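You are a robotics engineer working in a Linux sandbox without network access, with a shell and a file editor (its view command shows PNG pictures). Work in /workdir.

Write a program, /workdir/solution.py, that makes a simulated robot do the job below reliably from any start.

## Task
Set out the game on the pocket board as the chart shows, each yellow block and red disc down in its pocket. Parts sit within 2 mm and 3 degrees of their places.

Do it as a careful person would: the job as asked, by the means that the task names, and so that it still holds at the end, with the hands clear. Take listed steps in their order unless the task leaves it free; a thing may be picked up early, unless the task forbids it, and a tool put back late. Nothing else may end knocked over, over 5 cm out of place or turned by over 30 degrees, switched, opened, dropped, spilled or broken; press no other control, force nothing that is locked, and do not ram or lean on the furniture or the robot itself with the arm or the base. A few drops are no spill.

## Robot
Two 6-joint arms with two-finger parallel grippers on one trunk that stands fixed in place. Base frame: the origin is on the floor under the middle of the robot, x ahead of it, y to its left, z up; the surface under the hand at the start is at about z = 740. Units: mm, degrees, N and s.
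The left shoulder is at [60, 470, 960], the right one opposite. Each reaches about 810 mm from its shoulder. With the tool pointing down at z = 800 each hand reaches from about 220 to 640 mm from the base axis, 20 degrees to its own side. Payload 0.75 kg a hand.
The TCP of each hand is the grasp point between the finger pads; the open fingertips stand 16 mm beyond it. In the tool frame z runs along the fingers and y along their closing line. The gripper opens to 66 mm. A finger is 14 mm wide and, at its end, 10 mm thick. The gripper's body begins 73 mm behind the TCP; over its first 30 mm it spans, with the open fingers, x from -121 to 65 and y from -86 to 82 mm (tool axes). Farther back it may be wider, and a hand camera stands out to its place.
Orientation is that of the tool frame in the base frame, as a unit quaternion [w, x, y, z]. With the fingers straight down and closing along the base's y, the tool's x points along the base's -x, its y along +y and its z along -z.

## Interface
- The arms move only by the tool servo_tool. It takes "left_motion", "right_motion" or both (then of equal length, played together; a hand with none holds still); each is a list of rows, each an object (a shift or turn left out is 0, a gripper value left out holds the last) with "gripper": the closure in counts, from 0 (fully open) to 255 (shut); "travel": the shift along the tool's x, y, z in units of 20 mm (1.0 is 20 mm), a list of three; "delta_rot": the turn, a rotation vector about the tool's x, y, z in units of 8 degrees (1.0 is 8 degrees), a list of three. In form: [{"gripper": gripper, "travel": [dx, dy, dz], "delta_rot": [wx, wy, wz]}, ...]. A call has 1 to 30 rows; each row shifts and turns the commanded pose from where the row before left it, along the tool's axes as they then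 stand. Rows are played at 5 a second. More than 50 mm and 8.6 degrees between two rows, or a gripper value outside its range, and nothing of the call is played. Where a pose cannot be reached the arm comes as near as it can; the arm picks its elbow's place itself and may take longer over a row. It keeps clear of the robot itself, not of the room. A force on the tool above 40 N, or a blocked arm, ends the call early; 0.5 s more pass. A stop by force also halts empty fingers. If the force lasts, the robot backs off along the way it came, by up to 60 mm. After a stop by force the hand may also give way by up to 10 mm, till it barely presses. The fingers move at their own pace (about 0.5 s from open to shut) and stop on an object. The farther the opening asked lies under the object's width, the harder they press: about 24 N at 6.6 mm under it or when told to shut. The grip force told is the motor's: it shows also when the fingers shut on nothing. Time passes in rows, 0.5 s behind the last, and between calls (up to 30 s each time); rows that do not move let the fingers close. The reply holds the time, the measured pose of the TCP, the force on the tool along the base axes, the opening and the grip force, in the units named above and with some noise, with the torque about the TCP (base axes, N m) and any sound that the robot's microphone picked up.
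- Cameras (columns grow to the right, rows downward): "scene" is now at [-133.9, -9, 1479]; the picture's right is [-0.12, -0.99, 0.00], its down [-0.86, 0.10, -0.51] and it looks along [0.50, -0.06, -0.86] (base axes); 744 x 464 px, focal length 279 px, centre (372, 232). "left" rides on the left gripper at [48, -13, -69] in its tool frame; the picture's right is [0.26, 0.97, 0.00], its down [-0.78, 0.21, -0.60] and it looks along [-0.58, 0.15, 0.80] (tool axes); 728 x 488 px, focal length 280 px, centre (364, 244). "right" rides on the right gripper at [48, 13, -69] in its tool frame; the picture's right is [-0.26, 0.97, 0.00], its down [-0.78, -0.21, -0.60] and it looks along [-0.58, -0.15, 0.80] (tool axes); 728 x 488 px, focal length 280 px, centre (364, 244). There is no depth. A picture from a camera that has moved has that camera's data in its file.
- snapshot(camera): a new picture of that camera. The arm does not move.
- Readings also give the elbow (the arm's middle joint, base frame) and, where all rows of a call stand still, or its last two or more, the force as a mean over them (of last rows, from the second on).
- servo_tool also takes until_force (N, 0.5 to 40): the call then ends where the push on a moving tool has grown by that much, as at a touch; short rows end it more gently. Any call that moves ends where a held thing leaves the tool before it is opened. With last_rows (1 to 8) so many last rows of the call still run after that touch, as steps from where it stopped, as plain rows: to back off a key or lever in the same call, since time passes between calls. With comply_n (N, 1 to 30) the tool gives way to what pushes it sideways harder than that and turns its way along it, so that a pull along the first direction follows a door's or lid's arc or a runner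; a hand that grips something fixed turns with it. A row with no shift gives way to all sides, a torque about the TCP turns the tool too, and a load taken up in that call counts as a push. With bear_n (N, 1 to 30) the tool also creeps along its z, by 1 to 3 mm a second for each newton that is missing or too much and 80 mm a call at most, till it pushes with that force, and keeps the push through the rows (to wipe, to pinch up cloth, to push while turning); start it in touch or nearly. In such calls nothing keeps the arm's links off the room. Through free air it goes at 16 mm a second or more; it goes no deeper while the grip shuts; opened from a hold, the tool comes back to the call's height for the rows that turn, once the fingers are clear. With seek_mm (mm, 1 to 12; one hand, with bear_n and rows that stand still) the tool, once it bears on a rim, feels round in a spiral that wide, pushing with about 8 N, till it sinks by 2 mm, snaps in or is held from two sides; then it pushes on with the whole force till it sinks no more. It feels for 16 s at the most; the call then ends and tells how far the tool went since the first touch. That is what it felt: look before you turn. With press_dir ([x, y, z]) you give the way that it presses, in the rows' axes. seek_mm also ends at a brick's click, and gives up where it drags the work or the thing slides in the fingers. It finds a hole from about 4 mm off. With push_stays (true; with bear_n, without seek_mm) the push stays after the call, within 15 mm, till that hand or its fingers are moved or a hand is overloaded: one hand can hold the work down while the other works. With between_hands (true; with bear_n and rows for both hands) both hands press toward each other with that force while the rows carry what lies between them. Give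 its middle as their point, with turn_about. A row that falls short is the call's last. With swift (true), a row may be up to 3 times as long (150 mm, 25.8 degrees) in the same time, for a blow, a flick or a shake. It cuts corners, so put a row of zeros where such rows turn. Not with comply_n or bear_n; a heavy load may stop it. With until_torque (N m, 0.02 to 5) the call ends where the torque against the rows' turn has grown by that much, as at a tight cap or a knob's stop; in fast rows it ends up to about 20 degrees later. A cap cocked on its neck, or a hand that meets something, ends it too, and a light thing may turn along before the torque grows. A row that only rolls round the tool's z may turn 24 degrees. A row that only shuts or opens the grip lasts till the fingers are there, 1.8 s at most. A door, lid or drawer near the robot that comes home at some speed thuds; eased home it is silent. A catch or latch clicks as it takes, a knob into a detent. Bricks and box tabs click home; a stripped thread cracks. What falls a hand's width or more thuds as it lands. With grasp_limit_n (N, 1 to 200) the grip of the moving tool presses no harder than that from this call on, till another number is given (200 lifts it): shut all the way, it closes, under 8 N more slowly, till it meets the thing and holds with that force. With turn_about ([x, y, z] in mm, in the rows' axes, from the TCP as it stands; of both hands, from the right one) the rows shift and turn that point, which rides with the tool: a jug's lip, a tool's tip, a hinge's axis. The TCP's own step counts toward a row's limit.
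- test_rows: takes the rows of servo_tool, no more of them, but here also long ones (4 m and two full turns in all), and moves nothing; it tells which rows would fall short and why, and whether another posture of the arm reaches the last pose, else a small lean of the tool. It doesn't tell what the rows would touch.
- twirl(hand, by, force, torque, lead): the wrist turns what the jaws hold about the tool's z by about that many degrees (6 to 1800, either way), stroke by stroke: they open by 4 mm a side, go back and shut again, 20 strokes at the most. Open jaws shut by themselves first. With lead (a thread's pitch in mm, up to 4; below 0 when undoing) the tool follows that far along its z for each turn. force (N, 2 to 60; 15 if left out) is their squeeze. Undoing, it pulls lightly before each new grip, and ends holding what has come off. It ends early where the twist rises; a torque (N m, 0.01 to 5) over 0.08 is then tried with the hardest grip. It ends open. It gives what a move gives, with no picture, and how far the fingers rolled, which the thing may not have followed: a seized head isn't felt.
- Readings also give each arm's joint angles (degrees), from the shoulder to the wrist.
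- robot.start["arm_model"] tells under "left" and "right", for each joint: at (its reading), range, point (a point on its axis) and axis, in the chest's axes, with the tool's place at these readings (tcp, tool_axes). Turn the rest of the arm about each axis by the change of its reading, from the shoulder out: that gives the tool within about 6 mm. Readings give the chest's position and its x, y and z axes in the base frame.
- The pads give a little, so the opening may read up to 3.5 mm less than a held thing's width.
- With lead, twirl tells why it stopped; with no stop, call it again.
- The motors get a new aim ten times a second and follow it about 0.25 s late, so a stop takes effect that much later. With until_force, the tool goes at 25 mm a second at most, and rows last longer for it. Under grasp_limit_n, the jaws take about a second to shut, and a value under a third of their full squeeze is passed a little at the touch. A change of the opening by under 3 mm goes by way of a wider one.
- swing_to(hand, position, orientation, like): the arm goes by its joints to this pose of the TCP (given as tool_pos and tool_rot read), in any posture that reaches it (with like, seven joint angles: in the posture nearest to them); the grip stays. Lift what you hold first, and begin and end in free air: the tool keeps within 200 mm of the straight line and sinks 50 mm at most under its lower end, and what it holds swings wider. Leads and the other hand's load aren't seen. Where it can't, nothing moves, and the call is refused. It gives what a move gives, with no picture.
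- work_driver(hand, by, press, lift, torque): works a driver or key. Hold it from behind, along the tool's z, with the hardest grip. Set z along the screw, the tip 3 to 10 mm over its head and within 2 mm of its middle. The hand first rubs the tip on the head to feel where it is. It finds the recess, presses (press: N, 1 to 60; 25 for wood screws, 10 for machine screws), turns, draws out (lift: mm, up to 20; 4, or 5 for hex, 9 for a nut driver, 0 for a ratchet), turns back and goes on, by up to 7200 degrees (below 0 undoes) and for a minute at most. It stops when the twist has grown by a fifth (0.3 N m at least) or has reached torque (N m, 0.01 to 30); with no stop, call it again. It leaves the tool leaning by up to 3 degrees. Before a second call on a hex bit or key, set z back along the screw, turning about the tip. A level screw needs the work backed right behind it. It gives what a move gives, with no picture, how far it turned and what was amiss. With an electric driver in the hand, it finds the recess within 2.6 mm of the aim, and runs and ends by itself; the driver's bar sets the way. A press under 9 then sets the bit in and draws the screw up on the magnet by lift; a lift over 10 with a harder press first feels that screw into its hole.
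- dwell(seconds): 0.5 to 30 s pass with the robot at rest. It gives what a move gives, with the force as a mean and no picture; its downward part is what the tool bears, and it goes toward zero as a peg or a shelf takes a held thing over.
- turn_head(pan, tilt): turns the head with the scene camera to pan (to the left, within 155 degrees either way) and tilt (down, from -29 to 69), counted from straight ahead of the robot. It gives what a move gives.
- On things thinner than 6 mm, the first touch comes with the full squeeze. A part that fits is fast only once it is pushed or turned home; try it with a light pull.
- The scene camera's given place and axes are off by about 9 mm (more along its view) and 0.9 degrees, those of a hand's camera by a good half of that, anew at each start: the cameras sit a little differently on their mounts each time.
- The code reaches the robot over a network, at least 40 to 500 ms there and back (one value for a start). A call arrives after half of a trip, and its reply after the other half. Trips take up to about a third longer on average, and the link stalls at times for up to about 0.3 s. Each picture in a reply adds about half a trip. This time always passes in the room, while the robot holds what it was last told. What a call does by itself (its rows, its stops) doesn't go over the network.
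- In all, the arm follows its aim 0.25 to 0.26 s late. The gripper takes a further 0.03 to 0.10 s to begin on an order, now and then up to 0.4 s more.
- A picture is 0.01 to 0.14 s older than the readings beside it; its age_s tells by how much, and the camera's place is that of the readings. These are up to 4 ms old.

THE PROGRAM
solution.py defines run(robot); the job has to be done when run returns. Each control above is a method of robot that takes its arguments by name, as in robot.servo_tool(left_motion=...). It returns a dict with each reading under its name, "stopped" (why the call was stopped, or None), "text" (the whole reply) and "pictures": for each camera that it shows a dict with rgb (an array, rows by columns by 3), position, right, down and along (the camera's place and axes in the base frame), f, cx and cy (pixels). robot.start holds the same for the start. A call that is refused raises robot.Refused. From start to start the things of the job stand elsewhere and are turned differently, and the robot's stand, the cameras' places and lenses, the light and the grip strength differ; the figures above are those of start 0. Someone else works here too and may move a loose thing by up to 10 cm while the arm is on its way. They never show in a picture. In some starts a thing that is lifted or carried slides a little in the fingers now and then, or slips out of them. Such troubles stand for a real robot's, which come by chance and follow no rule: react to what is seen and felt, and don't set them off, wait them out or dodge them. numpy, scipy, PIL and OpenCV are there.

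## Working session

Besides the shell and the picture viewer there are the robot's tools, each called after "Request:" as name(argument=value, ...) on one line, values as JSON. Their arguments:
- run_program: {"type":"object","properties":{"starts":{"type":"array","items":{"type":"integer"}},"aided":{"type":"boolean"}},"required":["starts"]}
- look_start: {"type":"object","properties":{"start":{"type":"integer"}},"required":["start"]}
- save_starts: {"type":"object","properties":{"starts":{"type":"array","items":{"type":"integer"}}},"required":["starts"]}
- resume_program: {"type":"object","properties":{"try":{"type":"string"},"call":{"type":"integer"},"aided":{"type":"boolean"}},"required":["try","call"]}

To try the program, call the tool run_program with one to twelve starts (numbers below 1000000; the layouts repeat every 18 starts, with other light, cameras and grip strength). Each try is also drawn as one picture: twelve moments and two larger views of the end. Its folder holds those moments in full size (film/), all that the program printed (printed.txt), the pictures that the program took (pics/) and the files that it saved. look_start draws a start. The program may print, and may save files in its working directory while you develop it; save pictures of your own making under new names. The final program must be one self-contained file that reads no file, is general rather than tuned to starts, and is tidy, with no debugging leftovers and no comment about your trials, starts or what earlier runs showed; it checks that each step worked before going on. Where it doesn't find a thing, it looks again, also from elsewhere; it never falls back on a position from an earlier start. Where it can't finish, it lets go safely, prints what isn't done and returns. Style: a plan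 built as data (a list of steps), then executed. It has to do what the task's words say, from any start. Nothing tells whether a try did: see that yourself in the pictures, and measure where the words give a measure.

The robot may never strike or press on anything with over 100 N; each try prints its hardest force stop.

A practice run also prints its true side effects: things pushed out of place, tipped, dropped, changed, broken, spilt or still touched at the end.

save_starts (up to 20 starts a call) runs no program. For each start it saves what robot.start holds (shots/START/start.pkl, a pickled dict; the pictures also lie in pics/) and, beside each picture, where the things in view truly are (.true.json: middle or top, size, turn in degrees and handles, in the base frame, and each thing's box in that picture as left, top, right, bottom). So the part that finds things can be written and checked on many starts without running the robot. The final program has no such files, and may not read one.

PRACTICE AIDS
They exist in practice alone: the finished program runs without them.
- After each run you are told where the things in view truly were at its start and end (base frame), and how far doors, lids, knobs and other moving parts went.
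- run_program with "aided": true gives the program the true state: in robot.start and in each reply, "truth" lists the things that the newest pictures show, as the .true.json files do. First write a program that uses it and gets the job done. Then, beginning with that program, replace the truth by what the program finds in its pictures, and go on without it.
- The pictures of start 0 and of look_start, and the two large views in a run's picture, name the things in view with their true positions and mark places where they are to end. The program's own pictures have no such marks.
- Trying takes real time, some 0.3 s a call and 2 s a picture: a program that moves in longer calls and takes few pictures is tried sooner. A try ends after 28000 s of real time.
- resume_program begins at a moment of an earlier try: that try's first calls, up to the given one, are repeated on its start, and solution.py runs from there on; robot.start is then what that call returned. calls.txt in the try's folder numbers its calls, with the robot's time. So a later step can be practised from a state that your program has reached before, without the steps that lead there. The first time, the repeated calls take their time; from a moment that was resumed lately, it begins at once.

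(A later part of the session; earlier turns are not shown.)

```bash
        if place is None:
            raise Trouble(f"there is no free spot for a {hand.load.kind.name}")
        note("landing", "cost %.1f tilt %.0f" % (cost, np.degrees(tilt_of(place))), place[:3, 3])  # DEV
        self.travel(hand, lifted(place @ inv(hand.grip)))
        self.lower_onto_table(hand, place)

    def let_go(self, hand):
        hand.relax()
        hand.load.pose, hand.load = hand.carried(), None
        hand.set_opening(hand.opening + RELEASE_PLAY)
        hand.move(shift(z=15) @ hand.tool(), step=3, free=False)
        hand.move(lifted(hand.tool()), step=10)

    def check(self, hand, piece):
        """Makes sure that the piece which the hand has just let go lies as it should."""
        expected = piece.middle
        hand.set_opening(FULL_OPENING)
        hand.move(lifted(shift(*expected - hand.tool()[:3, 3]) @ hand.tool() @ shift(z=-70)), step=10)
        there = self.measure(hand.look_near_board(self.table.outlines()), piece) and piece.gap_to(expected) < 15
        piece.known = there and not piece.toppled and not self.table.is_astray(piece)
        if not piece.known:
            raise Trouble(f"a {piece.kind.name} does not lie as it should yet")

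    def recover(self, hand):
        """Frees the hand after trouble: what it still holds is set down on a clear spot."""
        if hand.parked:
            return
        hand.relax()
        if hand.load and hand.opening < 4:
            self.table.pieces.remove(hand.load)
            hand.load = None
            self.doubt()
        hand.move(lifted(hand.tool()), step=8, free=False)
        hand.reset_command()
        if hand.load:
            self.set_aside(hand)

    # -------- plans

    def plan_clearing(self):
        return [(action, hand) for action in ("recover", "park") for hand in self.hands]

    def plan_set_up(self):
        steps = [] if self.table.wanted else [("find_board_and_chart",)]
        return steps + [("survey",)] + [("calibrate", hand) for hand in self.hands if len(hand.sightings) < 4]

    def plan_inspection(self):
        """Close looks at the most promising patches, side by side, and then at the others."""
        table = self.table
        patches = sorted((piece for piece in table.pieces if not piece.known), key=lambda piece: -piece.promise)
        likely = [piece for kind in KINDS for piece in [p for p in patches if p.kind is kind][:max(table.lacking(kind), 0)]]
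        likely.sort(key=lambda piece: piece.middle[1])
        return [("inspect", piece) for piece in likely + [piece for piece in patches if piece not in likely]]

    def plan_sweep(self):
        return [("sweep", self.hands[point[1] < 0], point) for point in SWEEP_POINTS]


def run(robot):
    job, verified = Job(robot), False
    for _ in range(ROUNDS):
        try:
            for planner in (job.plan_clearing, job.plan_set_up, job.plan_inspection, job.plan_sweep, job.plan_inspection):
                job.execute(planner())
            plan = plan_work(job.table, job.hands)
            if not plan and verified:
                break
            verified = False
            job.execute(plan)
            if not plan or not job.table.open_cells():
                job.doubt()
                verified = True
        except (Trouble, robot.Refused) as trouble:
            print(f"Looking again: {trouble}.")
            note("TROUBLE", _Robot.calls, trouble)  # DEV
    job.execute(job.plan_clearing())
    left = job.table.open_cells()
    print(f"Not done: {left}" if left or not job.table.wanted else "The game is set out.")
E
python3 - <<'E'
p='/workdir/parts/e_calib.py'; s=open(p).read()
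s=s.replace('''    def look(self):''','''    def reach_down(self, grasp):
        """Lowers the open fingers round a piece, slowly and in stages, so that a touch ends it early."""
        for height, step in ((34, 8), (16, 5), (0, 4)):
            self.move(shift(z=height) @ grasp, step, free=False)
            miss = self.tool()[:3, 3] - grasp[:3, 3] - [0, 0, height]
            note("reach", height, miss, self.force)  # DEV
            if miss[2] > 5 and self.force[2] > 8 or norm(miss[:2]) > 6:
                raise Trouble("the fingers did not get down round a piece")
        if miss[2] > 1.2:
            self.nudge([0, 0, -miss[2]])
            note("reach", self.tool()[:3, 3] - grasp[:3, 3], self.force)  # DEV

    def look(self):''')
open(p,'w').write(s)
p='/workdir/parts/c_shapes.py'; s=open(p).read()
s=s.replace("return self.known and square and norm","return square and norm")
open(p,'w').write(s)
p='/workdir/parts/b_arm.py'; s=open(p).read()
s=s.replace('''        self.closure = int(round(255 * np.clip(1 - width / FULL_OPENING, 0, 1)))
        self.play([self.aim] * 4)''','''        closure = int(round(255 * np.clip(1 - width / FULL_OPENING, 0, 1)))
        if closure != self.closure:
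            self.closure = closure
            self.play([self.aim] * 4)''')
open(p,'w').write(s)
E
dev/build.sh; cd dev; python3 w4.py; cat > y9.py <<'E'
from lib import *
import time,sys,lib
lib.note=lambda *a:None
L=pickle.load(open('layouts.pkl','rb')); rng=np.random.default_rng(1)
for trial in range(36):
    s=trial%18
    S=pickle.load(open(f'/workdir/shots/{s}/start.pkl','rb'))
    class R: start=S
    hands=[Hand(R,x) for x in ('left','right')]
    b=L[s]['board']; base=shift(-b[0],-b[1],-740)
    for h in hands: h.base=base
    T=Table({c:(DISC if k=='D' else BLOCK) for c,k in zip(CELLS,'BBDDDBBDB')},[(ROBOT_STAND,base)],[])
    for t in L[s]['things']:
        P=base@shift(*t['centre'][:2],740)
        if 'chart' in t['name']: T.fixtures.append((CHART_SHAPE,P@turn(2,np.radians(t['yaw']+90))@shift(0,45)))
        elif 'block' in t['name']: T.pieces.append(Piece(BLOCK,P@turn(2,np.radians(t['yaw'])),True))
    T.pieces+=[Piece(DISC,seat_pose(DISC,c),True) for c,k in T.wanted.items() if k is DISC]
    p=T.pieces[rng.integers(5)]; st=1+trial%3
    p.pose=shift(*p.pose[:3,3])@turn(2,rng.uniform(0,7))@BLOCK.stances[st]
    out=[];t0=time.time()
    for k in range(5):
        opts=[T.holds_toward(h,p,None) for h in hands]; i=np.argmin([o[1].min() for o in opts]); tools,c=opts[i]
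        if c.min()==np.inf: out.append('NONE %s'%p.middle); break
        hold=np.unravel_index(c.argmin(),c.shape); g=grip_after_closing(p,tools[hold]); cost,place=T.landing(hands[i],p,g,BLOCK.widths[hold[0]])
        tl=np.degrees(tilt_of(place)); out.append('%s pick %.0f set %.0f tilt %.0f cost %.0f'%(hands[i].side[0],-np.degrees(np.arcsin(tools[hold][2,0])),-np.degrees(np.arcsin((place@inv(g))[2,0])),tl,c.min()))
        if tl<25: break
        if tl>170: p.pose=place; continue
        ax=place[:3,2]; yaw=np.arctan2(ax[1],ax[0])+np.pi/2
        p.pose=shift(*Piece(BLOCK,place).middle[:2])@turn(2,yaw)@BLOCK.stances[1 if hold[0]%2==0 else 2]
    print(s,st,*out,'%.1fs'%(time.time()-t0),sep=' | ')
E
python3 y9.py
```

```text
1598 solution.py
0 9 9 r0.0R r1.5R r2.2L r0.1L y0.0R y1.3R y0.3L y0.0R y0.0R 3.5s
1 9 9 r0.0R r0.0R r2.5L r0.2L y0.0R y1.4L y0.4L y0.0R y1.1R 3.5s
2 9 9 r0.0R r0.0R r3.0R r0.1L y0.0R y1.4L y0.4L y0.0R y0.0R 3.5s
3 9 9 r0.0R r0.0R r5.7R r2.0L y0.0R y0.1R y0.0R y0.0R y0.0R 3.2s
4 9 9 r0.0R r0.0R r0.0R r0.5L y8.9R y38.9LR y5.8L y0.0R y12.0L 3.0s
5 9 9 r0.0R r1.3R r1.3L r0.0L y5.9R y1.3L y0.0L y0.1R y0.8L 3.2s
6 9 9 r25.4R r0.0R r0.8L r0.0L y4.2R y1.3L y0.0L y0.0R y0.0L 3.2s
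7 9 9 r1.3R r0.0R r1.3L r0.0L y1.3R y6.0L y0.0L y0.0R y0.8L 3.1s
8 9 9 r7.0L r0.0R r0.0R r0.0L y0.0R y2.9L y0.0L y0.0R y2.5R 3.0s
9 9 9 r0.0R r0.0R r2.3L r0.1L y0.0R y0.0R y0.3L y0.0R y0.0R 3.7s
10 9 9 r2.4R r0.0R r0.0R r0.0L y0.0R y1.0L y0.0L y6.3L y0.6L 3.1s
11 9 9 r2.1R r0.0R r7.2R r0.5L y1.4R y6.5R y5.9L y0.0R y8.9L 2.6s
12 9 9 r1.0R r0.0R r2.7L r0.0L y0.0R y4.5L y0.9L y0.0R y2.7L 2.7s
13 9 9 r12.8R r0.0R r1.8R r0.0L y0.9R y8.8L y0.0L y0.0R y0.0R 2.7s
14 9 9 r0.0R r0.0R r0.0R r10.9L y0.0R y2.0R y8.8R y0.0R y6.5R 2.7s
15 9 9 r0.0L r0.0R r1.3R r0.0L y1.5R y3.5L y0.0L y0.0R y0.7R 2.9s
16 9 9 r0.0R r0.0R r4.8R r0.4L y0.0R y8.1R y5.6L y0.0R y9.1L 2.8s
17 9 9 r0.0R r0.0R r1.3L r0.0L y4.5R y1.3L y0.0L y0.0R y0.8L 3.2s
0 | 1 | r pick -24 set 52 tilt 14 cost 17 | 2.1s
1 | 2 | r pick 3 set 12 tilt 96 cost 59 | r pick 52 set -40 tilt 14 cost 23 | 9.1s
2 | 3 | r pick -24 set 48 tilt 108 cost 75 | r pick 46 set -40 tilt 20 cost 39 | 5.2s
3 | 1 | l pick -30 set 52 tilt 8 cost 16 | 2.1s
4 | 2 | r pick 46 set -40 tilt 20 cost 26 | 5.1s
5 | 3 | l pick -18 set 52 tilt 110 cost 65 | l pick 27 set 32 tilt 100 cost 55 | l pick 27 set 32 tilt 100 cost 55 | l pick 27 set 32 tilt 100 cost 55 | l pick 27 set 32 tilt 100 cost 55 | 7.9s
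6 | 1 | r pick 6 set 12 tilt 96 cost 50 | r pick -30 set 52 tilt 8 cost 16 | 4.3s
7 | 2 | r pick 3 set 12 tilt 96 cost 50 | r pick 46 set -40 tilt 20 cost 29 | 9.0s
8 | 3 | l pick -30 set 44 tilt 106 cost 64 | l pick 27 set 32 tilt 100 cost 55 | l pick 27 set 32 tilt 100 cost 55 | l pick 27 set 32 tilt 100 cost 55 | l pick 27 set 32 tilt 100 cost 55 | 9.3s
9 | 1 | r pick 0 set -4 tilt 94 cost 54 | r pick -24 set 52 tilt 14 cost 17 | 2.7s
10 | 2 | l pick 9 set 16 tilt 98 cost 52 | l pick 9 set 0 tilt 96 cost 52 | l pick 9 set 0 tilt 96 cost 52 | l pick 9 set 0 tilt 96 cost 52 | l pick 9 set 0 tilt 96 cost 52 | 10.4s
11 | 3 | r pick -30 set 44 tilt 106 cost 67 | r pick 3 set 12 tilt 96 cost 50 | r pick 52 set -40 tilt 14 cost 23 | 10.5s
12 | 1 | l pick -24 set 52 tilt 14 cost 17 | 2.4s
13 | 2 | r pick 9 set 0 tilt 96 cost 50 | r pick 3 set 12 tilt 96 cost 50 | r pick 52 set -40 tilt 14 cost 23 | 10.7s
14 | 3 | NONE [162.16   8.26  20.9 ] | 0.0s
15 | 1 | r pick -30 set 52 tilt 8 cost 19 | 2.4s
16 | 2 | NONE [140.71 154.84  12.77] | 0.0s
17 | 3 | l pick -24 set 48 tilt 108 cost 65 | l pick 27 set 32 tilt 100 cost 55 | l pick 27 set 32 tilt 100 cost 55 | l pick 27 set 32 tilt 100 cost 55 | l pick 27 set 32 tilt 100 cost 55 | 7.2s
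0 | 1 | l pick 0 set 8 tilt 98 cost 51 | l pick -24 set 52 tilt 14 cost 17 | 3.3s
1 | 2 | r pick 3 set 12 tilt 96 cost 50 | r pick 46 set -40 tilt 20 cost 39 | 8.8s
2 | 3 | l pick -30 set 44 tilt 106 cost 64 | l pick 9 set 0 tilt 96 cost 51 | l pick 9 set 0 tilt 96 cost 51 | l pick 9 set 0 tilt 96 cost 51 | l pick 9 set 0 tilt 96 cost 51 | 16.2s
3 | 1 | r pick -30 set 52 tilt 8 cost 16 | 2.3s
4 | 2 | l pick 16 set 8 tilt 98 cost 51 | l pick 52 set -40 tilt 14 cost 23 | 7.2s
5 | 3 | l pick -30 set 44 tilt 106 cost 64 | l pick 9 set 16 tilt 98 cost 51 | l pick 9 set 16 tilt 98 cost 51 | l pick 9 set 16 tilt 98 cost 51 | l pick 9 set 16 tilt 98 cost 51 | 11.8s
6 | 1 | l pick -30 set 52 tilt 8 cost 16 | 2.7s
7 | 2 | r pick 46 set -40 tilt 20 cost 29 | 4.6s
8 | 3 | l pick 42 set -32 tilt 106 cost 72 | l pick 9 set 16 tilt 98 cost 51 | l pick 9 set 16 tilt 98 cost 51 | l pick 9 set 16 tilt 98 cost 51 | l pick 9 set 16 tilt 98 cost 51 | 11.8s
9 | 1 | r pick 36 set -40 tilt 14 cost 18 | 1.6s
10 | 2 | r pick 3 set 12 tilt 96 cost 50 | r pick 46 set -40 tilt 20 cost 34 | 7.9s
11 | 3 | r pick 42 set -32 tilt 106 cost 65 | r pick 3 set 12 tilt 96 cost 50 | r pick 52 set -40 tilt 14 cost 23 | 11.6s
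12 | 1 | l pick -30 set 52 tilt 8 cost 16 | 2.5s
13 | 2 | r pick 16 set 8 tilt 98 cost 51 | r pick -33 set 52 tilt 20 cost 26 | 6.5s
14 | 3 | r pick 42 set -28 tilt 110 cost 65 | r pick 9 set 16 tilt 98 cost 51 | r pick 9 set 16 tilt 98 cost 51 | r pick 9 set 16 tilt 98 cost 51 | r pick 9 set 16 tilt 98 cost 51 | 13.8s
15 | 1 | r pick -30 set 52 tilt 8 cost 16 | 2.7s
16 | 2 | l pick 32 set 36 tilt 102 cost 59 | l pick 9 set 0 tilt 96 cost 50 | l pick 9 set 0 tilt 96 cost 50 | l pick 9 set 0 tilt 96 cost 50 | l pick 9 set 0 tilt 96 cost 50 | 17.2s
17 | 3 | NONE [163.51 172.32  20.9 ] | 0.0s
```

```bash
cd /workdir; ls; wc -l parts/*.py; cat dev/build.sh; cat parts/a_geometry.py parts/b_arm.py
```

```text
dev
parts
pics
runs
shots
show.py
solution.py
start0
   86 parts/a_geometry.py
  171 parts/b_arm.py
  168 parts/c_shapes.py
  195 parts/d_view.py
  114 parts/e_calib.py
  157 parts/f_pieces.py
  271 parts/g_table.py
  379 parts/h_job.py
 1541 total
#!/bin/bash
# usage: build.sh [final | extra.py]
cd /workdir
if [ "$1" = final ]; then cat parts/[a-y]_*.py | grep -v '# DEV$' > solution.py
else cat parts/[a-y]_*.py $1 dev/devlog.py > solution.py; fi
python3 -m py_compile solution.py && wc -l solution.py
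rm -rf __pycache__
"""Sets out the game on the pocket board as the chart shows.

Everything is reckoned in the board's frame: the origin lies on the table under the board's middle, x points
away from the robot, z up. Lengths are in mm, angles in radians unless a name or a call says degrees.
"""
from dataclasses import dataclass, field, replace
from functools import cached_property
from itertools import product

import cv2
import numpy as np
from numpy.linalg import inv, norm
from scipy.ndimage import maximum_filter
from scipy.optimize import least_squares, linear_sum_assignment
from scipy.spatial import ConvexHull
from scipy.spatial.transform import Rotation

TABLE_HEIGHT = 740.0
PITCH = 62.0
BOARD_HALF = 104.0
BOARD_TOP = 13.0
CELLS = list(product((-1, 0, 1), repeat=2))
FULL_OPENING = 66.0


class Trouble(Exception):
    """A step did not work out; the table has to be looked over again."""


# ---------------------------------------------------------------- poses

def turn(axis, angle):
    """Poses that turn about axis 0, 1 or 2; angle may be an array."""
    angle = np.asarray(angle, float)
    out = np.tile(np.eye(4), angle.shape + (1, 1))
    i, j = (axis + 1) % 3, (axis + 2) % 3
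    out[..., i, i] = out[..., j, j] = np.cos(angle)
    out[..., j, i] = np.sin(angle)
    out[..., i, j] = -np.sin(angle)
    return out


def shift(x=0.0, y=0.0, z=0.0):
    out = np.eye(4)
    out[:3, 3] = x, y, z
    return out


def to_pose(six):
    """Pose from a shift and a rotation vector."""
    out = shift(*six[:3])
    out[:3, :3] = cv2.Rodrigues(np.asarray(six[3:6], float))[0]
    return out


def to_six(pose):
    return np.concatenate([pose[..., :3, 3], Rotation.from_matrix(pose[..., :3, :3]).as_rotvec()], -1)


def apply(pose, points):
    return points @ np.swapaxes(pose[..., :3, :3], -1, -2) + (pose[..., None, :3, 3] if pose.ndim > 2 else pose[:3, 3])


def spread(mm, degrees):
    """Six standard deviations for a pose."""
    return np.concatenate([np.broadcast_to(mm, 3), np.radians(np.broadcast_to(degrees, 3))])


def yaw_of(pose):
    return np.arctan2(pose[1, 0] - pose[0, 1], pose[0, 0] + pose[1, 1])


def tilt_of(pose):
    return np.arccos(np.clip(pose[..., 2, 2], -1, 1))


def wrapped(angle, period):
    return (angle + period / 2) % period - period / 2


def camera_pose(picture):
    """The camera's pose in the base frame, as the robot gives it."""
    out = shift(*picture["position"])
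    out[:3, :3] = Rotation.from_matrix(np.stack([picture[k] for k in ("right", "down", "along")], 1)).as_matrix()
    return out


# ---------------------------------------------------------------- arms

class Chain:
    """Kinematics of an arm: waist, shoulder, elbow, forearm roll, wrist pitch, wrist roll."""

    JOINTS = [0, 1, 3, 4, 5, 6]

    def __init__(self, start, side):
        model = start["arm_model"][side]
        shoulder, elbow, wrist = np.array(model["point"])[[1, 3, 5]]
        self.side = side
        self.shoulder = shoulder + np.round(start["chest position"])
        self.upper, self.fore, self.hand = norm(elbow - shoulder), norm(wrist - elbow), norm(model["tcp"] - wrist)
        self.kink = np.arccos((elbow - shoulder)[2] / self.upper) - np.radians(model["at"][1])
        mirror = np.sign(model["axis"][0][2])
        self.signs = np.array([mirror, 1, 1, mirror, 1, mirror])
        self.low, self.high = np.radians(model["range"])[self.JOINTS].T
        self.low[2] = self.kink + np.radians(14)
        self.low[3], self.high[3], self.low[4] = np.radians([-85, 85, 7])

    def forward(self, q):
        q = np.moveaxis(q, -1, 0)
        return (shift(*self.shoulder) @ turn(2, q[0]) @ turn(1, q[1] + self.kink) @ shift(z=self.upper)
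                @ turn(1, q[2] - self.kink) @ shift(z=self.fore)
                @ turn(2, q[3]) @ turn(1, q[4]) @ turn(2, q[5]) @ shift(z=self.hand))

    def inverse(self, pose):
        x, y, z = np.moveaxis(pose[..., :3, 3] - self.hand * pose[..., :3, 2] - self.shoulder, -1, 0)
        a, b = self.upper, self.fore
        waist = np.arctan2(y, x)
        bend = np.arccos(np.clip((x * x + y * y + z * z - a * a - b * b) / (2 * a * b), -1, 1))
        upper = np.arctan2(np.hypot(x, y), z) - np.arctan2(b * np.sin(bend), a + b * np.cos(bend))
        m = turn(1, -upper - bend) @ turn(2, -waist) @ pose
        return np.stack([waist, upper - self.kink, bend + self.kink, np.arctan2(m[..., 1, 2], m[..., 0, 2]),
                         np.arccos(np.clip(m[..., 2, 2], -1, 1)), np.arctan2(m[..., 2, 1], -m[..., 2, 0])], -1)

    def margin(self, q):
        """Degrees that are left to the nearest joint limit."""
        return np.degrees(np.minimum(q - self.low, self.high - q).min(-1))

    def radius(self, q):
        return self.upper * np.sin(q[1] + self.kink) + self.fore * np.sin(q[1] + q[2])

    def measured(self, reply):
        """Joint angles that agree best with both the joint readings and the tool's pose reading."""
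        q = np.radians(reply[self.side + "_joint angles"])[self.JOINTS] * self.signs
        read = shift(*reply[self.side + "_tool_pos"])
        read[:3, :3] = Rotation.from_quat(np.roll(reply[self.side + "_tool_rot"], -1)).as_matrix()
        errors = to_six(inv(read) @ self.forward(q + 1e-4 * np.eye(7, 6))) / spread(0.08, 0.045)
        slopes = np.vstack([(errors[:6] - errors[6]).T / 1e-4, np.eye(6) / np.radians(0.04)])
        return q - np.linalg.lstsq(slopes, np.r_[errors[6], np.zeros(6)], rcond=None)[0]


class Arm:
    """One arm, driven in the board's frame.

    The joints sag, and they stick until the command leads them by some tenths of a degree. That lead is added to
    every command, and what is left over after a free move is learnt.
    """

    SAG = np.radians([[0, -0.6, 0.3, 0, -0.365, 0], [0, -1.95, 1.9, 0, -1.03, 0]])
    FRICTION = np.radians([[0.17, 0.75, 0.35, 0.2, 0.22, 0.3], [0.3, 0.9, 0, 0, 0, 0]])

    def __init__(self, robot, side):
        self.robot, self.side = robot, side
        self.chain = Chain(robot.start, side)
        self.read(robot.start)
        self.aim = self.q.copy()
        self.drift = np.zeros(6)
        self.closure = 0
        self.base = shift(z=-TABLE_HEIGHT)
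        self.offsets = np.zeros(6)
        self.local = np.eye(4)

    def read(self, reply):
        self.q = self.chain.measured(reply)
        self.readings = reply[self.side + "_joint angles"]
        self.opening = reply[self.side + "_gripper_width"]
        self.force = np.array(reply[self.side + "_force"])
        return reply

    def tool(self, q=None):
        return self.local @ self.base @ self.chain.forward((self.q if q is None else q) + self.offsets)

    def joints(self, pose):
        return self.chain.inverse(inv(self.local @ self.base) @ pose) - self.offsets

    def margin(self, pose):
        return self.chain.margin(self.joints(pose))

    def lead(self, q, way):
        terms = np.array([1, self.chain.radius(q) / 500 - 1])
        return terms @ self.SAG + self.drift + way * np.maximum(terms @ self.FRICTION, 0.5 * self.FRICTION[0])

    def play(self, aims):
        """Sends the command through these joint angles."""
        rows = []
        for aim in aims:
            step = to_six(inv(self.chain.forward(self.aim)) @ self.chain.forward(aim))
            count = int(max(norm(step[:3]) / 40, np.degrees(norm(step[3:])) / 7.5)) + 1
            poses = self.chain.forward(np.linspace(self.aim, aim, count + 1))
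            for step in to_six(inv(poses[:-1]) @ poses[1:]):
                rows.append({"gripper": self.closure, "travel": (step[:3] / 20).tolist(),
                             "delta_rot": (np.degrees(step[3:]) / 8).tolist()})
            self.aim = aim
        for first in range(0, len(rows), 30):
            reply = self.read(self.robot.servo_tool(**{self.side + "_motion": rows[first:first + 30]}))
            if reply["stopped"]:
                self.aim, self.drift = self.q.copy(), np.zeros(6)
                raise Trouble(f"the {self.side} arm was stopped: {reply['stopped']}")

    def follow(self, path, free=True):
        """Takes the joints through these angles. A joint that is to stay where it is keeps its command."""
        aims, last, way, run = [], self.q, np.zeros(6), np.zeros(6)
        for q in path:
            step = np.where(abs(q - last) > np.radians(0.05), q - last, 0)
            run = np.where(step * way < 0, 0, run) + abs(step)
            way, last = np.where(step != 0, np.sign(step), way), last + step
            aims.append(np.where(way != 0, last + self.lead(q, way), self.aim))
        self.play(aims + aims[-1:])
        MOVES.append((self.side, free, self.aim, self.q, way, run, self.drift.copy(), path[-1]))  # DEV
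        if free:
            lead = self.aim - self.q
            beyond = lead - np.clip(lead, self.lead(self.q, -1), self.lead(self.q, 1))
            self.drift += 0.5 * np.where(run > np.radians(0.4), lead - self.lead(self.q, way), beyond)
            if abs(self.drift).max() > np.radians(3):
                raise Trouble(f"the {self.side} arm does not follow its command")

    def line(self, start, goal, step):
        """Joint angles that take the tool along a straight line, easing in and out."""
        first, last = self.joints(start), self.joints(goal)
        count = int(max(norm(goal[:3, 3] - start[:3, 3]) / step, np.degrees(abs(last - first).max()) / 5.5) * 1.25) + 2
        share = np.linspace(0, 1, count + 1)[1:, None]
        share = 0.5 * share + 0.25 * (1 - np.cos(np.pi * share))
        plain = first + share * (last - first)
        poses = self.tool(plain)
        poses[:, :3, 3] = start[:3, 3] + share * (goal[:3, 3] - start[:3, 3])
        path = self.joints(poses)
        usable = (self.chain.margin(path) > 0) & (abs(path - plain).max(1) < 1)
        return np.where(usable[:, None], path, plain)

    def move(self, goal, step=25.0, free=True):
        if self.margin(goal) < -3:
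            raise Trouble(f"the {self.side} arm cannot reach a pose")
        self.follow(self.line(self.tool(), goal, step), free)

    def nudge(self, by):
        """Shifts the command alone, for small steps and for pushing against something."""
        end = self.aim + self.joints(shift(*by) @ self.tool()) - self.q
        self.play(np.linspace(self.aim, end, 4)[1:])

    def relax(self):
        """Takes the command back to where the arm stands, so that it pushes no more."""
        end = self.q + np.clip(self.aim - self.q, self.lead(self.q, -0.4), self.lead(self.q, 0.4))
        self.play(np.linspace(self.aim, end, 4)[1:])

    def reset_command(self):
        """Rows only shift the robot's command, and a stop shifts it unseen. This sets it to a known pose again."""
        aim = self.q + self.lead(self.q, 0) - self.drift
        pose = self.chain.forward(aim)
        self.read(self.robot.swing_to(hand=self.side, position=pose[:3, 3].tolist(), like=list(self.readings),
                                      orientation=np.roll(Rotation.from_matrix(pose[:3, :3]).as_quat(), 1).tolist()))
        self.aim, self.drift = aim, np.zeros(6)

    def set_opening(self, width):
        closure = int(round(255 * np.clip(1 - width / FULL_OPENING, 0, 1)))
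        if closure != self.closure:
            self.closure = closure
            self.play([self.aim] * 4)
```

```bash
cd /workdir; cat parts/c_shapes.py parts/d_view.py
```

```text
# ---------------------------------------------------------------- shapes

class Solid:
    """A convex body."""

    def __init__(self, corners):
        self.corners = np.asarray(corners, float)
        self.planes = np.unique(ConvexHull(self.corners).equations.round(5), axis=0)

    def cuts(self, eye, points, grow=0.0, beyond=False):
        """Whether the solid lies on the way from the eye to each point (with beyond: anywhere on that ray)."""
        outside = self.planes[:, :3] @ eye + self.planes[:, 3] - grow
        rate = (points - eye) @ self.planes[:, :3].T
        at = -outside / np.where(rate == 0, 1e-9, rate)
        enter = np.where(rate < 0, at, 0).max(1)
        leave = np.where(rate >= 0, at, np.inf).min(1)
        return enter < np.minimum(leave, np.inf if beyond else 1)

    def distance(self, points):
        return (points @ self.planes[:, :3].T + self.planes[:, 3]).max(-1)


class Prism(Solid):
    """An upright prism, with points along its edges and the two faces that meet at each."""

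    def __init__(self, outline, bottom, top):
        outline = np.asarray(outline, float)
        super().__init__([(x, y, z) for z in (bottom, top) for x, y in outline])
        up, samples = np.array([0, 0, 1.0]), []
        ring = np.c_[outline, np.zeros(len(outline))]
        sides = np.cross(np.roll(ring, -1, 0) - ring, up)
        sides /= norm(sides, axis=1)[:, None]
        for k, (a, b) in enumerate(zip(ring, np.roll(ring, -1, 0))):
            for start, end, faces in ((a + top * up, b + top * up, (sides[k], up)),
                                      (a + bottom * up, b + bottom * up, (sides[k], -up)),
                                      (a + bottom * up, a + top * up, (sides[k], sides[k - 1]))):
                count = int(norm(end - start) / 1.2) + 1
                samples += [(start + (end - start) * (i + 0.5) / count, (end - start) / norm(end - start), *faces)
                            for i in range(count)]
        self.points, self.tangents, self.first, self.second = np.swapaxes(np.array(samples), 0, 1)


def box(half_x, half_y, bottom, top):
    return Prism([(half_x, half_y), (-half_x, half_y), (-half_x, -half_y), (half_x, -half_y)], bottom, top)


def cylinder(radius, bottom, top, sides):
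    angles = np.arange(sides) * 2 * np.pi / sides
    return Prism(radius * np.c_[np.cos(angles), np.sin(angles)], bottom, top)


@dataclass(eq=False)
class Kind:
    """A sort of piece. Its origin is the middle of its underside."""
    name: str
    colour: str
    parts: list
    studs: list
    hull: list
    height: float
    mouth: float    # height of its pocket's rim
    seat: float     # height of its pocket's floor
    widths: tuple   # its width between the fingers, for each of the evenly spaced headings it can be held at
    tips: float     # height of the fingertips over its underside when it is held
    tolerance: float  # how far off its pocket's middle it may be before it is lowered
    swell: tuple    # by how many pixels its outline looks too large, and the deviation of that
    stances: list   # the poses in which it can rest on a level surface


DISC = Kind("red disc", "red", parts=[cylinder(24.5, 0, 12, 64)], studs=[], hull=[cylinder(24.8, 0, 12, 20)],
            height=12.0, mouth=BOARD_TOP, seat=9.0, widths=(49.0,) * 24, tips=5.0, tolerance=1.2,
            swell=(0.15, 0.1), stances=[np.eye(4), shift(z=12) @ turn(0, np.radians(30))])
BLOCK = Kind("yellow block", "yellow", parts=[box(15.9, 15.9, 0, 9.6), box(15.9, 7.9, 9.6, 38.4)],
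             studs=[box(14.4, 14.4, 9.6, 11.3), box(14.4, 6.4, 38.4, 40.1)],
             hull=[box(15.9, 15.9, 0, 11.3), box(15.9, 7.9, 0, 40.1)],
             height=38.4, mouth=9.0, seat=4.0, widths=(15.8, 31.8) * 2, tips=15.5, tolerance=0.75,
             swell=(-0.1, 0.1), stances=[np.eye(4), shift(0, 19, 15.9) @ turn(0, np.pi / 2) @ turn(2, np.pi / 2),
                                         shift(0, 19, 17.9) @ turn(0, np.radians(105.5)), shift(z=40.1) @ turn(0, np.pi)])
KINDS = (DISC, BLOCK)
UNKNOWN_SHAPE = cylinder(30, 0, 42, 12)
BOARD_SHAPE = box(BOARD_HALF, BOARD_HALF, 0, BOARD_TOP)
BOARD_CORE = box(BOARD_HALF, BOARD_HALF, 0, BOARD_TOP - 1.5)
ROBOT_STAND = Solid(list(product((-400, 192), (-700, 700), (0, 833))))


def seat_pose(kind, cell):
    return shift(PITCH * cell[0], PITCH * cell[1], kind.seat)


def over_board(pose):
    return abs(pose[:2, 3]).max() < BOARD_HALF


@dataclass(eq=False)
class Piece:
    """A piece, or a patch of its colour that may be one. It is known while its measured pose is trusted."""
    kind: Kind
    pose: np.ndarray
    known: bool = False
    promise: float = 1.0    # 1 once a hand's camera has measured it
    seen_from: np.ndarray = field(default_factory=lambda: np.zeros(2))

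    @property
    def middle(self):
        return apply(self.pose, np.array([0, 0, self.kind.height / 2]))

    @property
    def toppled(self):
        return tilt_of(self.pose) > np.radians(14)

    def gap_to(self, point):
        return norm(self.middle[:2] - point[:2])

    def bearing(self, eyes):
        """Level directions from the piece to these points."""
        away = eyes[..., :2] - self.middle[:2]
        return away / (norm(away, axis=-1, keepdims=True) + 1)

    def solids(self):
        return [(solid, self.pose) for solid in self.kind.parts + self.kind.studs]

    def hull(self):
        return [(solid, self.pose) for solid in (self.kind.hull if self.promise == 1 else [UNKNOWN_SHAPE])]

    def sits_in(self, cell):
        off = inv(seat_pose(self.kind, cell)) @ self.pose
        square = self.kind is DISC or abs(wrapped(yaw_of(off), np.pi / 2)) < np.radians(3)
        return square and norm(off[:2, 3]) < 2 and abs(off[2, 3]) < 2 and tilt_of(off) < np.radians(3.5)


FINGER_SECTIONS = np.array([(0, -0.8, 8.8, 1.8), (30, -11.7, 14.7, 15.2), (48, -18.3, 22.0, 30.0), (70, -26.0, 27.0, 42.0)])


def finger_solids(side):
    """A finger in tool axes, with its pad at y = 0, from sections (height over the tip, x from, x to, thickness)."""
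    rings = [[(x, side * y, 16 - h) for x in (back, front) for y in (-0.25 + 0.06 * h, thick)]
             for h, back, front, thick in FINGER_SECTIONS]
    return [Solid(a + b) for a, b in zip(rings, rings[1:])]


FINGERS = {side: finger_solids(side) for side in (-1, 1)}


def fingers_at(tool, opening):
    return [(solid, tool @ shift(y=side * opening / 2)) for side in FINGERS for solid in FINGERS[side]]


def finger_points():
    """Points round the left finger, whose tip is blunter than it looks."""
    points = []
    for h in (0, 6, 12, 20, 28, 38, 48):
        back, front, thick = (np.interp(h, FINGER_SECTIONS[:, 0], FINGER_SECTIONS[:, k]) for k in (1, 2, 3))
        points += product(np.linspace(min(back, -3), max(front, 11), 3), (0, max(thick, 10)), [16 - h])
    return np.array(points)


FINGER_POINTS = finger_points()
BODY_POINTS = np.array([*product((48, 66), (-38, -13, 13, 38), (-68, -100)),
                        *product((-35, 0, 35), np.linspace(-86, 86, 9), [-68]),
                        *product((-60, -90, -121), (-30, 0, 30), [-73]),
                        *product((-50, 50), (-50, 0, 50), (-130, -190))], float)


def gripper_points(tools, openings):
    """Points of the fingers and of the gripper's body, for many tool poses at once."""
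    left = FINGER_POINTS + np.multiply.outer(openings, [0, 0.5, 0])[..., None, :]
    return apply(tools, np.concatenate([left, left * [1, -1, 1]], -2)), apply(tools, BODY_POINTS)

# ---------------------------------------------------------------- pictures

class View:
    """A picture, the pose of its camera and the fingers that stand in front of it."""

    def __init__(self, picture, pose, fingers=()):
        self.rgb = picture["rgb"].astype(np.float32)
        self.focal = picture["f"]
        self.centre = np.array([picture["cx"], picture["cy"]]) - 0.5
        self.pose = pose
        self.fingers = [(solid, inv(pose) @ place) for solid, place in fingers]
        self.grey = cv2.GaussianBlur(self.rgb.mean(2), (0, 0), 0.8)

    @property
    def eye(self):
        return self.pose[:3, 3]

    @cached_property
    def colours(self):
        """How red, yellow and blue each pixel is. Grey, which most of the picture is taken to be, gives zero."""
        rgb = cv2.GaussianBlur(self.rgb, (0, 0), 0.7)
        sample = rgb[::4, ::4].reshape(-1, 3)
        sample = np.vstack([sample[(sample.min(1) > 45) & (sample.max(1) < 245)], np.ones(3, np.float32)])
        r, g, b = np.moveaxis(rgb / np.median(sample / sample.mean(1, keepdims=True), 0), -1, 0)
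        return {"red": r - g - 2 * np.maximum(g - b - 0.25 * (r - b), 0),
                "yellow": np.minimum(r, g) - b - np.maximum(r - g - 0.3 * (r - b), 0),
                "blue": b - r}

    def purity(self, colour):
        """Like colours, but much the same in light and shade."""
        return np.maximum(self.colours[colour], 0) / (1.3 * self.grey + 60)

    def sample(self, image, points):
        return cv2.remap(image, self.project(points).astype(np.float32), None, cv2.INTER_LINEAR)

    def project(self, points):
        local = apply(inv(self.pose), points)
        return local[..., :2] / np.maximum(local[..., 2:], 1.0) * self.focal + self.centre

    def inside(self, pixels, border=0):
        return ((pixels >= border) & (pixels <= np.array(self.grey.shape[::-1]) - 1 - border)).all(-1)

    def ground(self, pixels, height):
        """Where the rays through these pixels meet a level plane."""
        flat = (np.asarray(pixels, float) - self.centre) / self.focal
        rays = np.concatenate([flat, np.ones_like(flat[..., :1])], -1) @ self.pose[:3, :3].T
        return self.eye + rays * (height - self.eye[2]) / np.minimum(rays[..., 2:], -1e-3)

    def blockers(self, solids=()):
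        return [(solid, self.pose @ place) for solid, place in self.fingers] + list(solids)

    def hidden(self, points, solids=(), grow=1.0):
        out = np.zeros(len(points), bool)
        for solid, place in self.blockers(solids):
            back = inv(place)
            out |= solid.cuts(apply(back, self.eye), apply(back, points), grow)
        return out

    def shows_well(self, point):
        around = point + 30 * np.r_[np.eye(3), -np.eye(3)[:2]]
        return norm(point - self.eye) < 230 and self.inside(self.project(around)).all() and not self.hidden(around).any()

    def cover(self, solids):
        """Mask of the pixels that these solids cover."""
        mask = np.zeros(self.grey.shape, np.uint8)
        for solid, place in solids:
            pixels = np.clip(self.project(apply(place, solid.corners)), -2e4, 2e4)
            cv2.fillConvexPoly(mask, cv2.convexHull(np.round(pixels * 8).astype(np.int32)), 1, shift=3)
        return mask


@dataclass
class Fit:
    """A pose fitted to edges: how many edge points were looked for, how many agree, and how firmly they fix it.

    For a piece, match tells how well it covers the patch of its colour: 1 if exactly.
    """
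    pose: np.ndarray
    sought: int = 0
    agreeing: int = 0
    information: np.ndarray = field(default_factory=lambda: np.zeros((6, 6)))
    match: float = 0.0

    @property
    def share(self):
        return self.agreeing / max(self.sought, 1)

    @property
    def merit(self):
        return self.share + 3 * self.match - 2


def edge_normals(view, pose, edges):
    """Pixels of the edge points, their normals in the picture, which are creases, and what each point is worth.

    Edges are points, tangents and the directions in which the image falls off; a crease may fall either way.
    """
    points, tangents, falling = edges
    pixels, ahead, aside = (view.project(apply(pose, points + 0.05 * d)) for d in (0, tangents, falling))
    normals = (ahead - pixels)[:, ::-1] * [-1, 1]
    lengths = norm(normals, axis=1) + 1e-12
    normals *= (np.where(((aside - pixels) * normals).sum(1) < 0, -1, 1) / lengths)[:, None]
    return pixels, normals, ~falling.any(1), np.minimum(lengths / 0.05 / 3, 1)


def falls_at(image, pixels, normals, creases):
    """How steeply the image falls along the normals; the last axis but one runs over the edge points."""
    before, after = (cv2.remap(image, (pixels + k * normals).astype(np.float32), None, cv2.INTER_LINEAR,
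                               borderMode=cv2.BORDER_REPLICATE) for k in (-0.5, 0.5))
    return np.where(creases, abs(before - after), before - after)


def fit_edges(view, image, edges, start, deviations, radii, steepness, swell, pivot=np.eye(4), guess=None):
    """Fits a body's pose, from the guess on, so that edges(pose) lie where the image falls off.

    The pose is held near start by the deviations, which count about the pivot. swell is the shift of all
    outlines in pixels that the camera's blur is expected to cause, with its deviation.
    """
    fit, bias = Fit(start if guess is None else guess), swell[0]
    prior = np.diag(1 / np.r_[deviations, swell[1]] ** 2)
    for radius in radii:
        model = edges(fit.pose)
        model = model[:, view.inside(view.project(apply(fit.pose, model[0])), radius + 2)]
        if model.shape[1] < 8:
            return Fit(fit.pose)
        pixels, normals, creases, worth = edge_normals(view, fit.pose, model)
        steps = np.arange(-radius - 0.5, radius + 0.6, 0.5)
        falls = falls_at(image, pixels + steps[:, None, None] * normals, normals, creases)
        peaks = (falls[1:-1] >= falls[:-2]) & (falls[1:-1] >= falls[2:]) & (falls[1:-1] > steepness)
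        best = (peaks * falls[1:-1] * (1 - 0.5 * (steps[1:-1, None] / radius) ** 2)).argmax(0) + 1
        before, peak, after = (falls[best + k, np.arange(len(best))] for k in (-1, 0, 1))
        offsets = steps[best] + 0.25 * np.clip((before - after) / np.minimum(before - 2 * peak + after, -1e-6), -1, 1)
        found, targets, scale = peaks.any(0), pixels + normals * offsets[:, None], max(0.35, radius / 5)
        for _ in range(4):
            nudged = np.array([fit.pose @ pivot @ to_pose(v) @ inv(pivot) for v in 1e-4 * np.eye(7, 6)])
            misses = ((view.project(apply(nudged, model[0])) - targets) * normals).sum(-1) + bias * ~creases
            slopes = np.c_[(misses[:6] - misses[6]).T / 1e-4, ~creases]
            weights = found * worth / (1 + (misses[6] / scale) ** 2) / (2 * scale) ** 2
            information = slopes.T @ (slopes * weights[:, None])
            away = np.r_[to_six(inv(start @ pivot) @ fit.pose @ pivot), bias - swell[0]]
            step = -np.linalg.solve(information + prior, slopes.T @ (weights * misses[6]) + prior @ away)
            fit.pose, bias = fit.pose @ pivot @ to_pose(step) @ inv(pivot), bias + step[6]
        fit = Fit(fit.pose, len(pixels), int((found & (abs(misses[6]) < 1)).sum()), information[:6, :6])
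    return fit


# ---------------------------------------------------------------- the board

def checker_edges():
    """Points on the edges between dark and light cells, and between dark cells and the frame."""
    samples = []
    for (i, j), (di, dj) in product(CELLS, ((1, 0), (-1, 0), (0, 1), (0, -1))):
        if (i + j) % 2 == 0:
            out, along = np.array([di, dj, 0.0]), np.array([-dj, di, 0.0])
            middle = np.array([i * PITCH, j * PITCH, BOARD_TOP]) + out * PITCH / 2
            samples += [(middle + along * s, along, -out) for s in np.linspace(-28, 28, 29)]
    return np.swapaxes(np.array(samples), 0, 1)


CHECKER_EDGES = checker_edges()


def search_board(view, span, degrees, solids=()):
    """Matches the checker pattern within span of where it is expected. Gives the correlation and the pose."""
    def correlate(image, template):
        return cv2.matchTemplate(image, template, cv2.TM_CCORR)

    free = 1 - cv2.dilate(view.cover(view.blockers(solids)), np.ones((15, 15), np.uint8)).astype(np.float32)
    parity = np.round(np.arange(-92, 93, 2.0) / PITCH) % 2
    pattern = np.where(parity[:, None] == parity, -1, 1).astype(np.float32)
    axis = np.arange(-92 - span, 93 + span, 2.0)
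    plane = np.stack(np.broadcast_arrays(axis[:, None], axis, BOARD_TOP), -1)
    best = (-1.0, np.eye(4))
    for yaw in np.radians(np.arange(-degrees, degrees + 1, 2)):
        turned = apply(turn(2, yaw), plane)
        known = (view.sample(free, turned) > 0.99).astype(np.float32)
        grey = (view.sample(view.grey, turned) - 128) * known
        count = correlate(known, pattern ** 2) + 1
        total, marks = correlate(grey, pattern ** 2), correlate(known, pattern)
        variance = np.maximum(correlate(grey ** 2, pattern ** 2) - total ** 2 / count, 100 * count)
        score = (correlate(grey, pattern) - total * marks / count) / np.sqrt(variance * np.maximum(count - marks ** 2 / count, 1))
        score *= np.clip(count / pattern.size, 0, 1) ** 0.25
        i, j = np.unravel_index(score.argmax(), score.shape)
        if score[i, j] > best[0]:
            best = (score[i, j], turn(2, yaw) @ shift(2 * i - span, 2 * j - span))
    return best


def fit_board(view, start, deviations, radii, solids=()):
    def edges(pose):
        return CHECKER_EDGES[:, ~view.hidden(apply(pose, CHECKER_EDGES[0]), solids, 1.5)]

    return fit_edges(view, view.grey, edges, start, deviations, radii, 8.0, (0.35, 0.3))
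```

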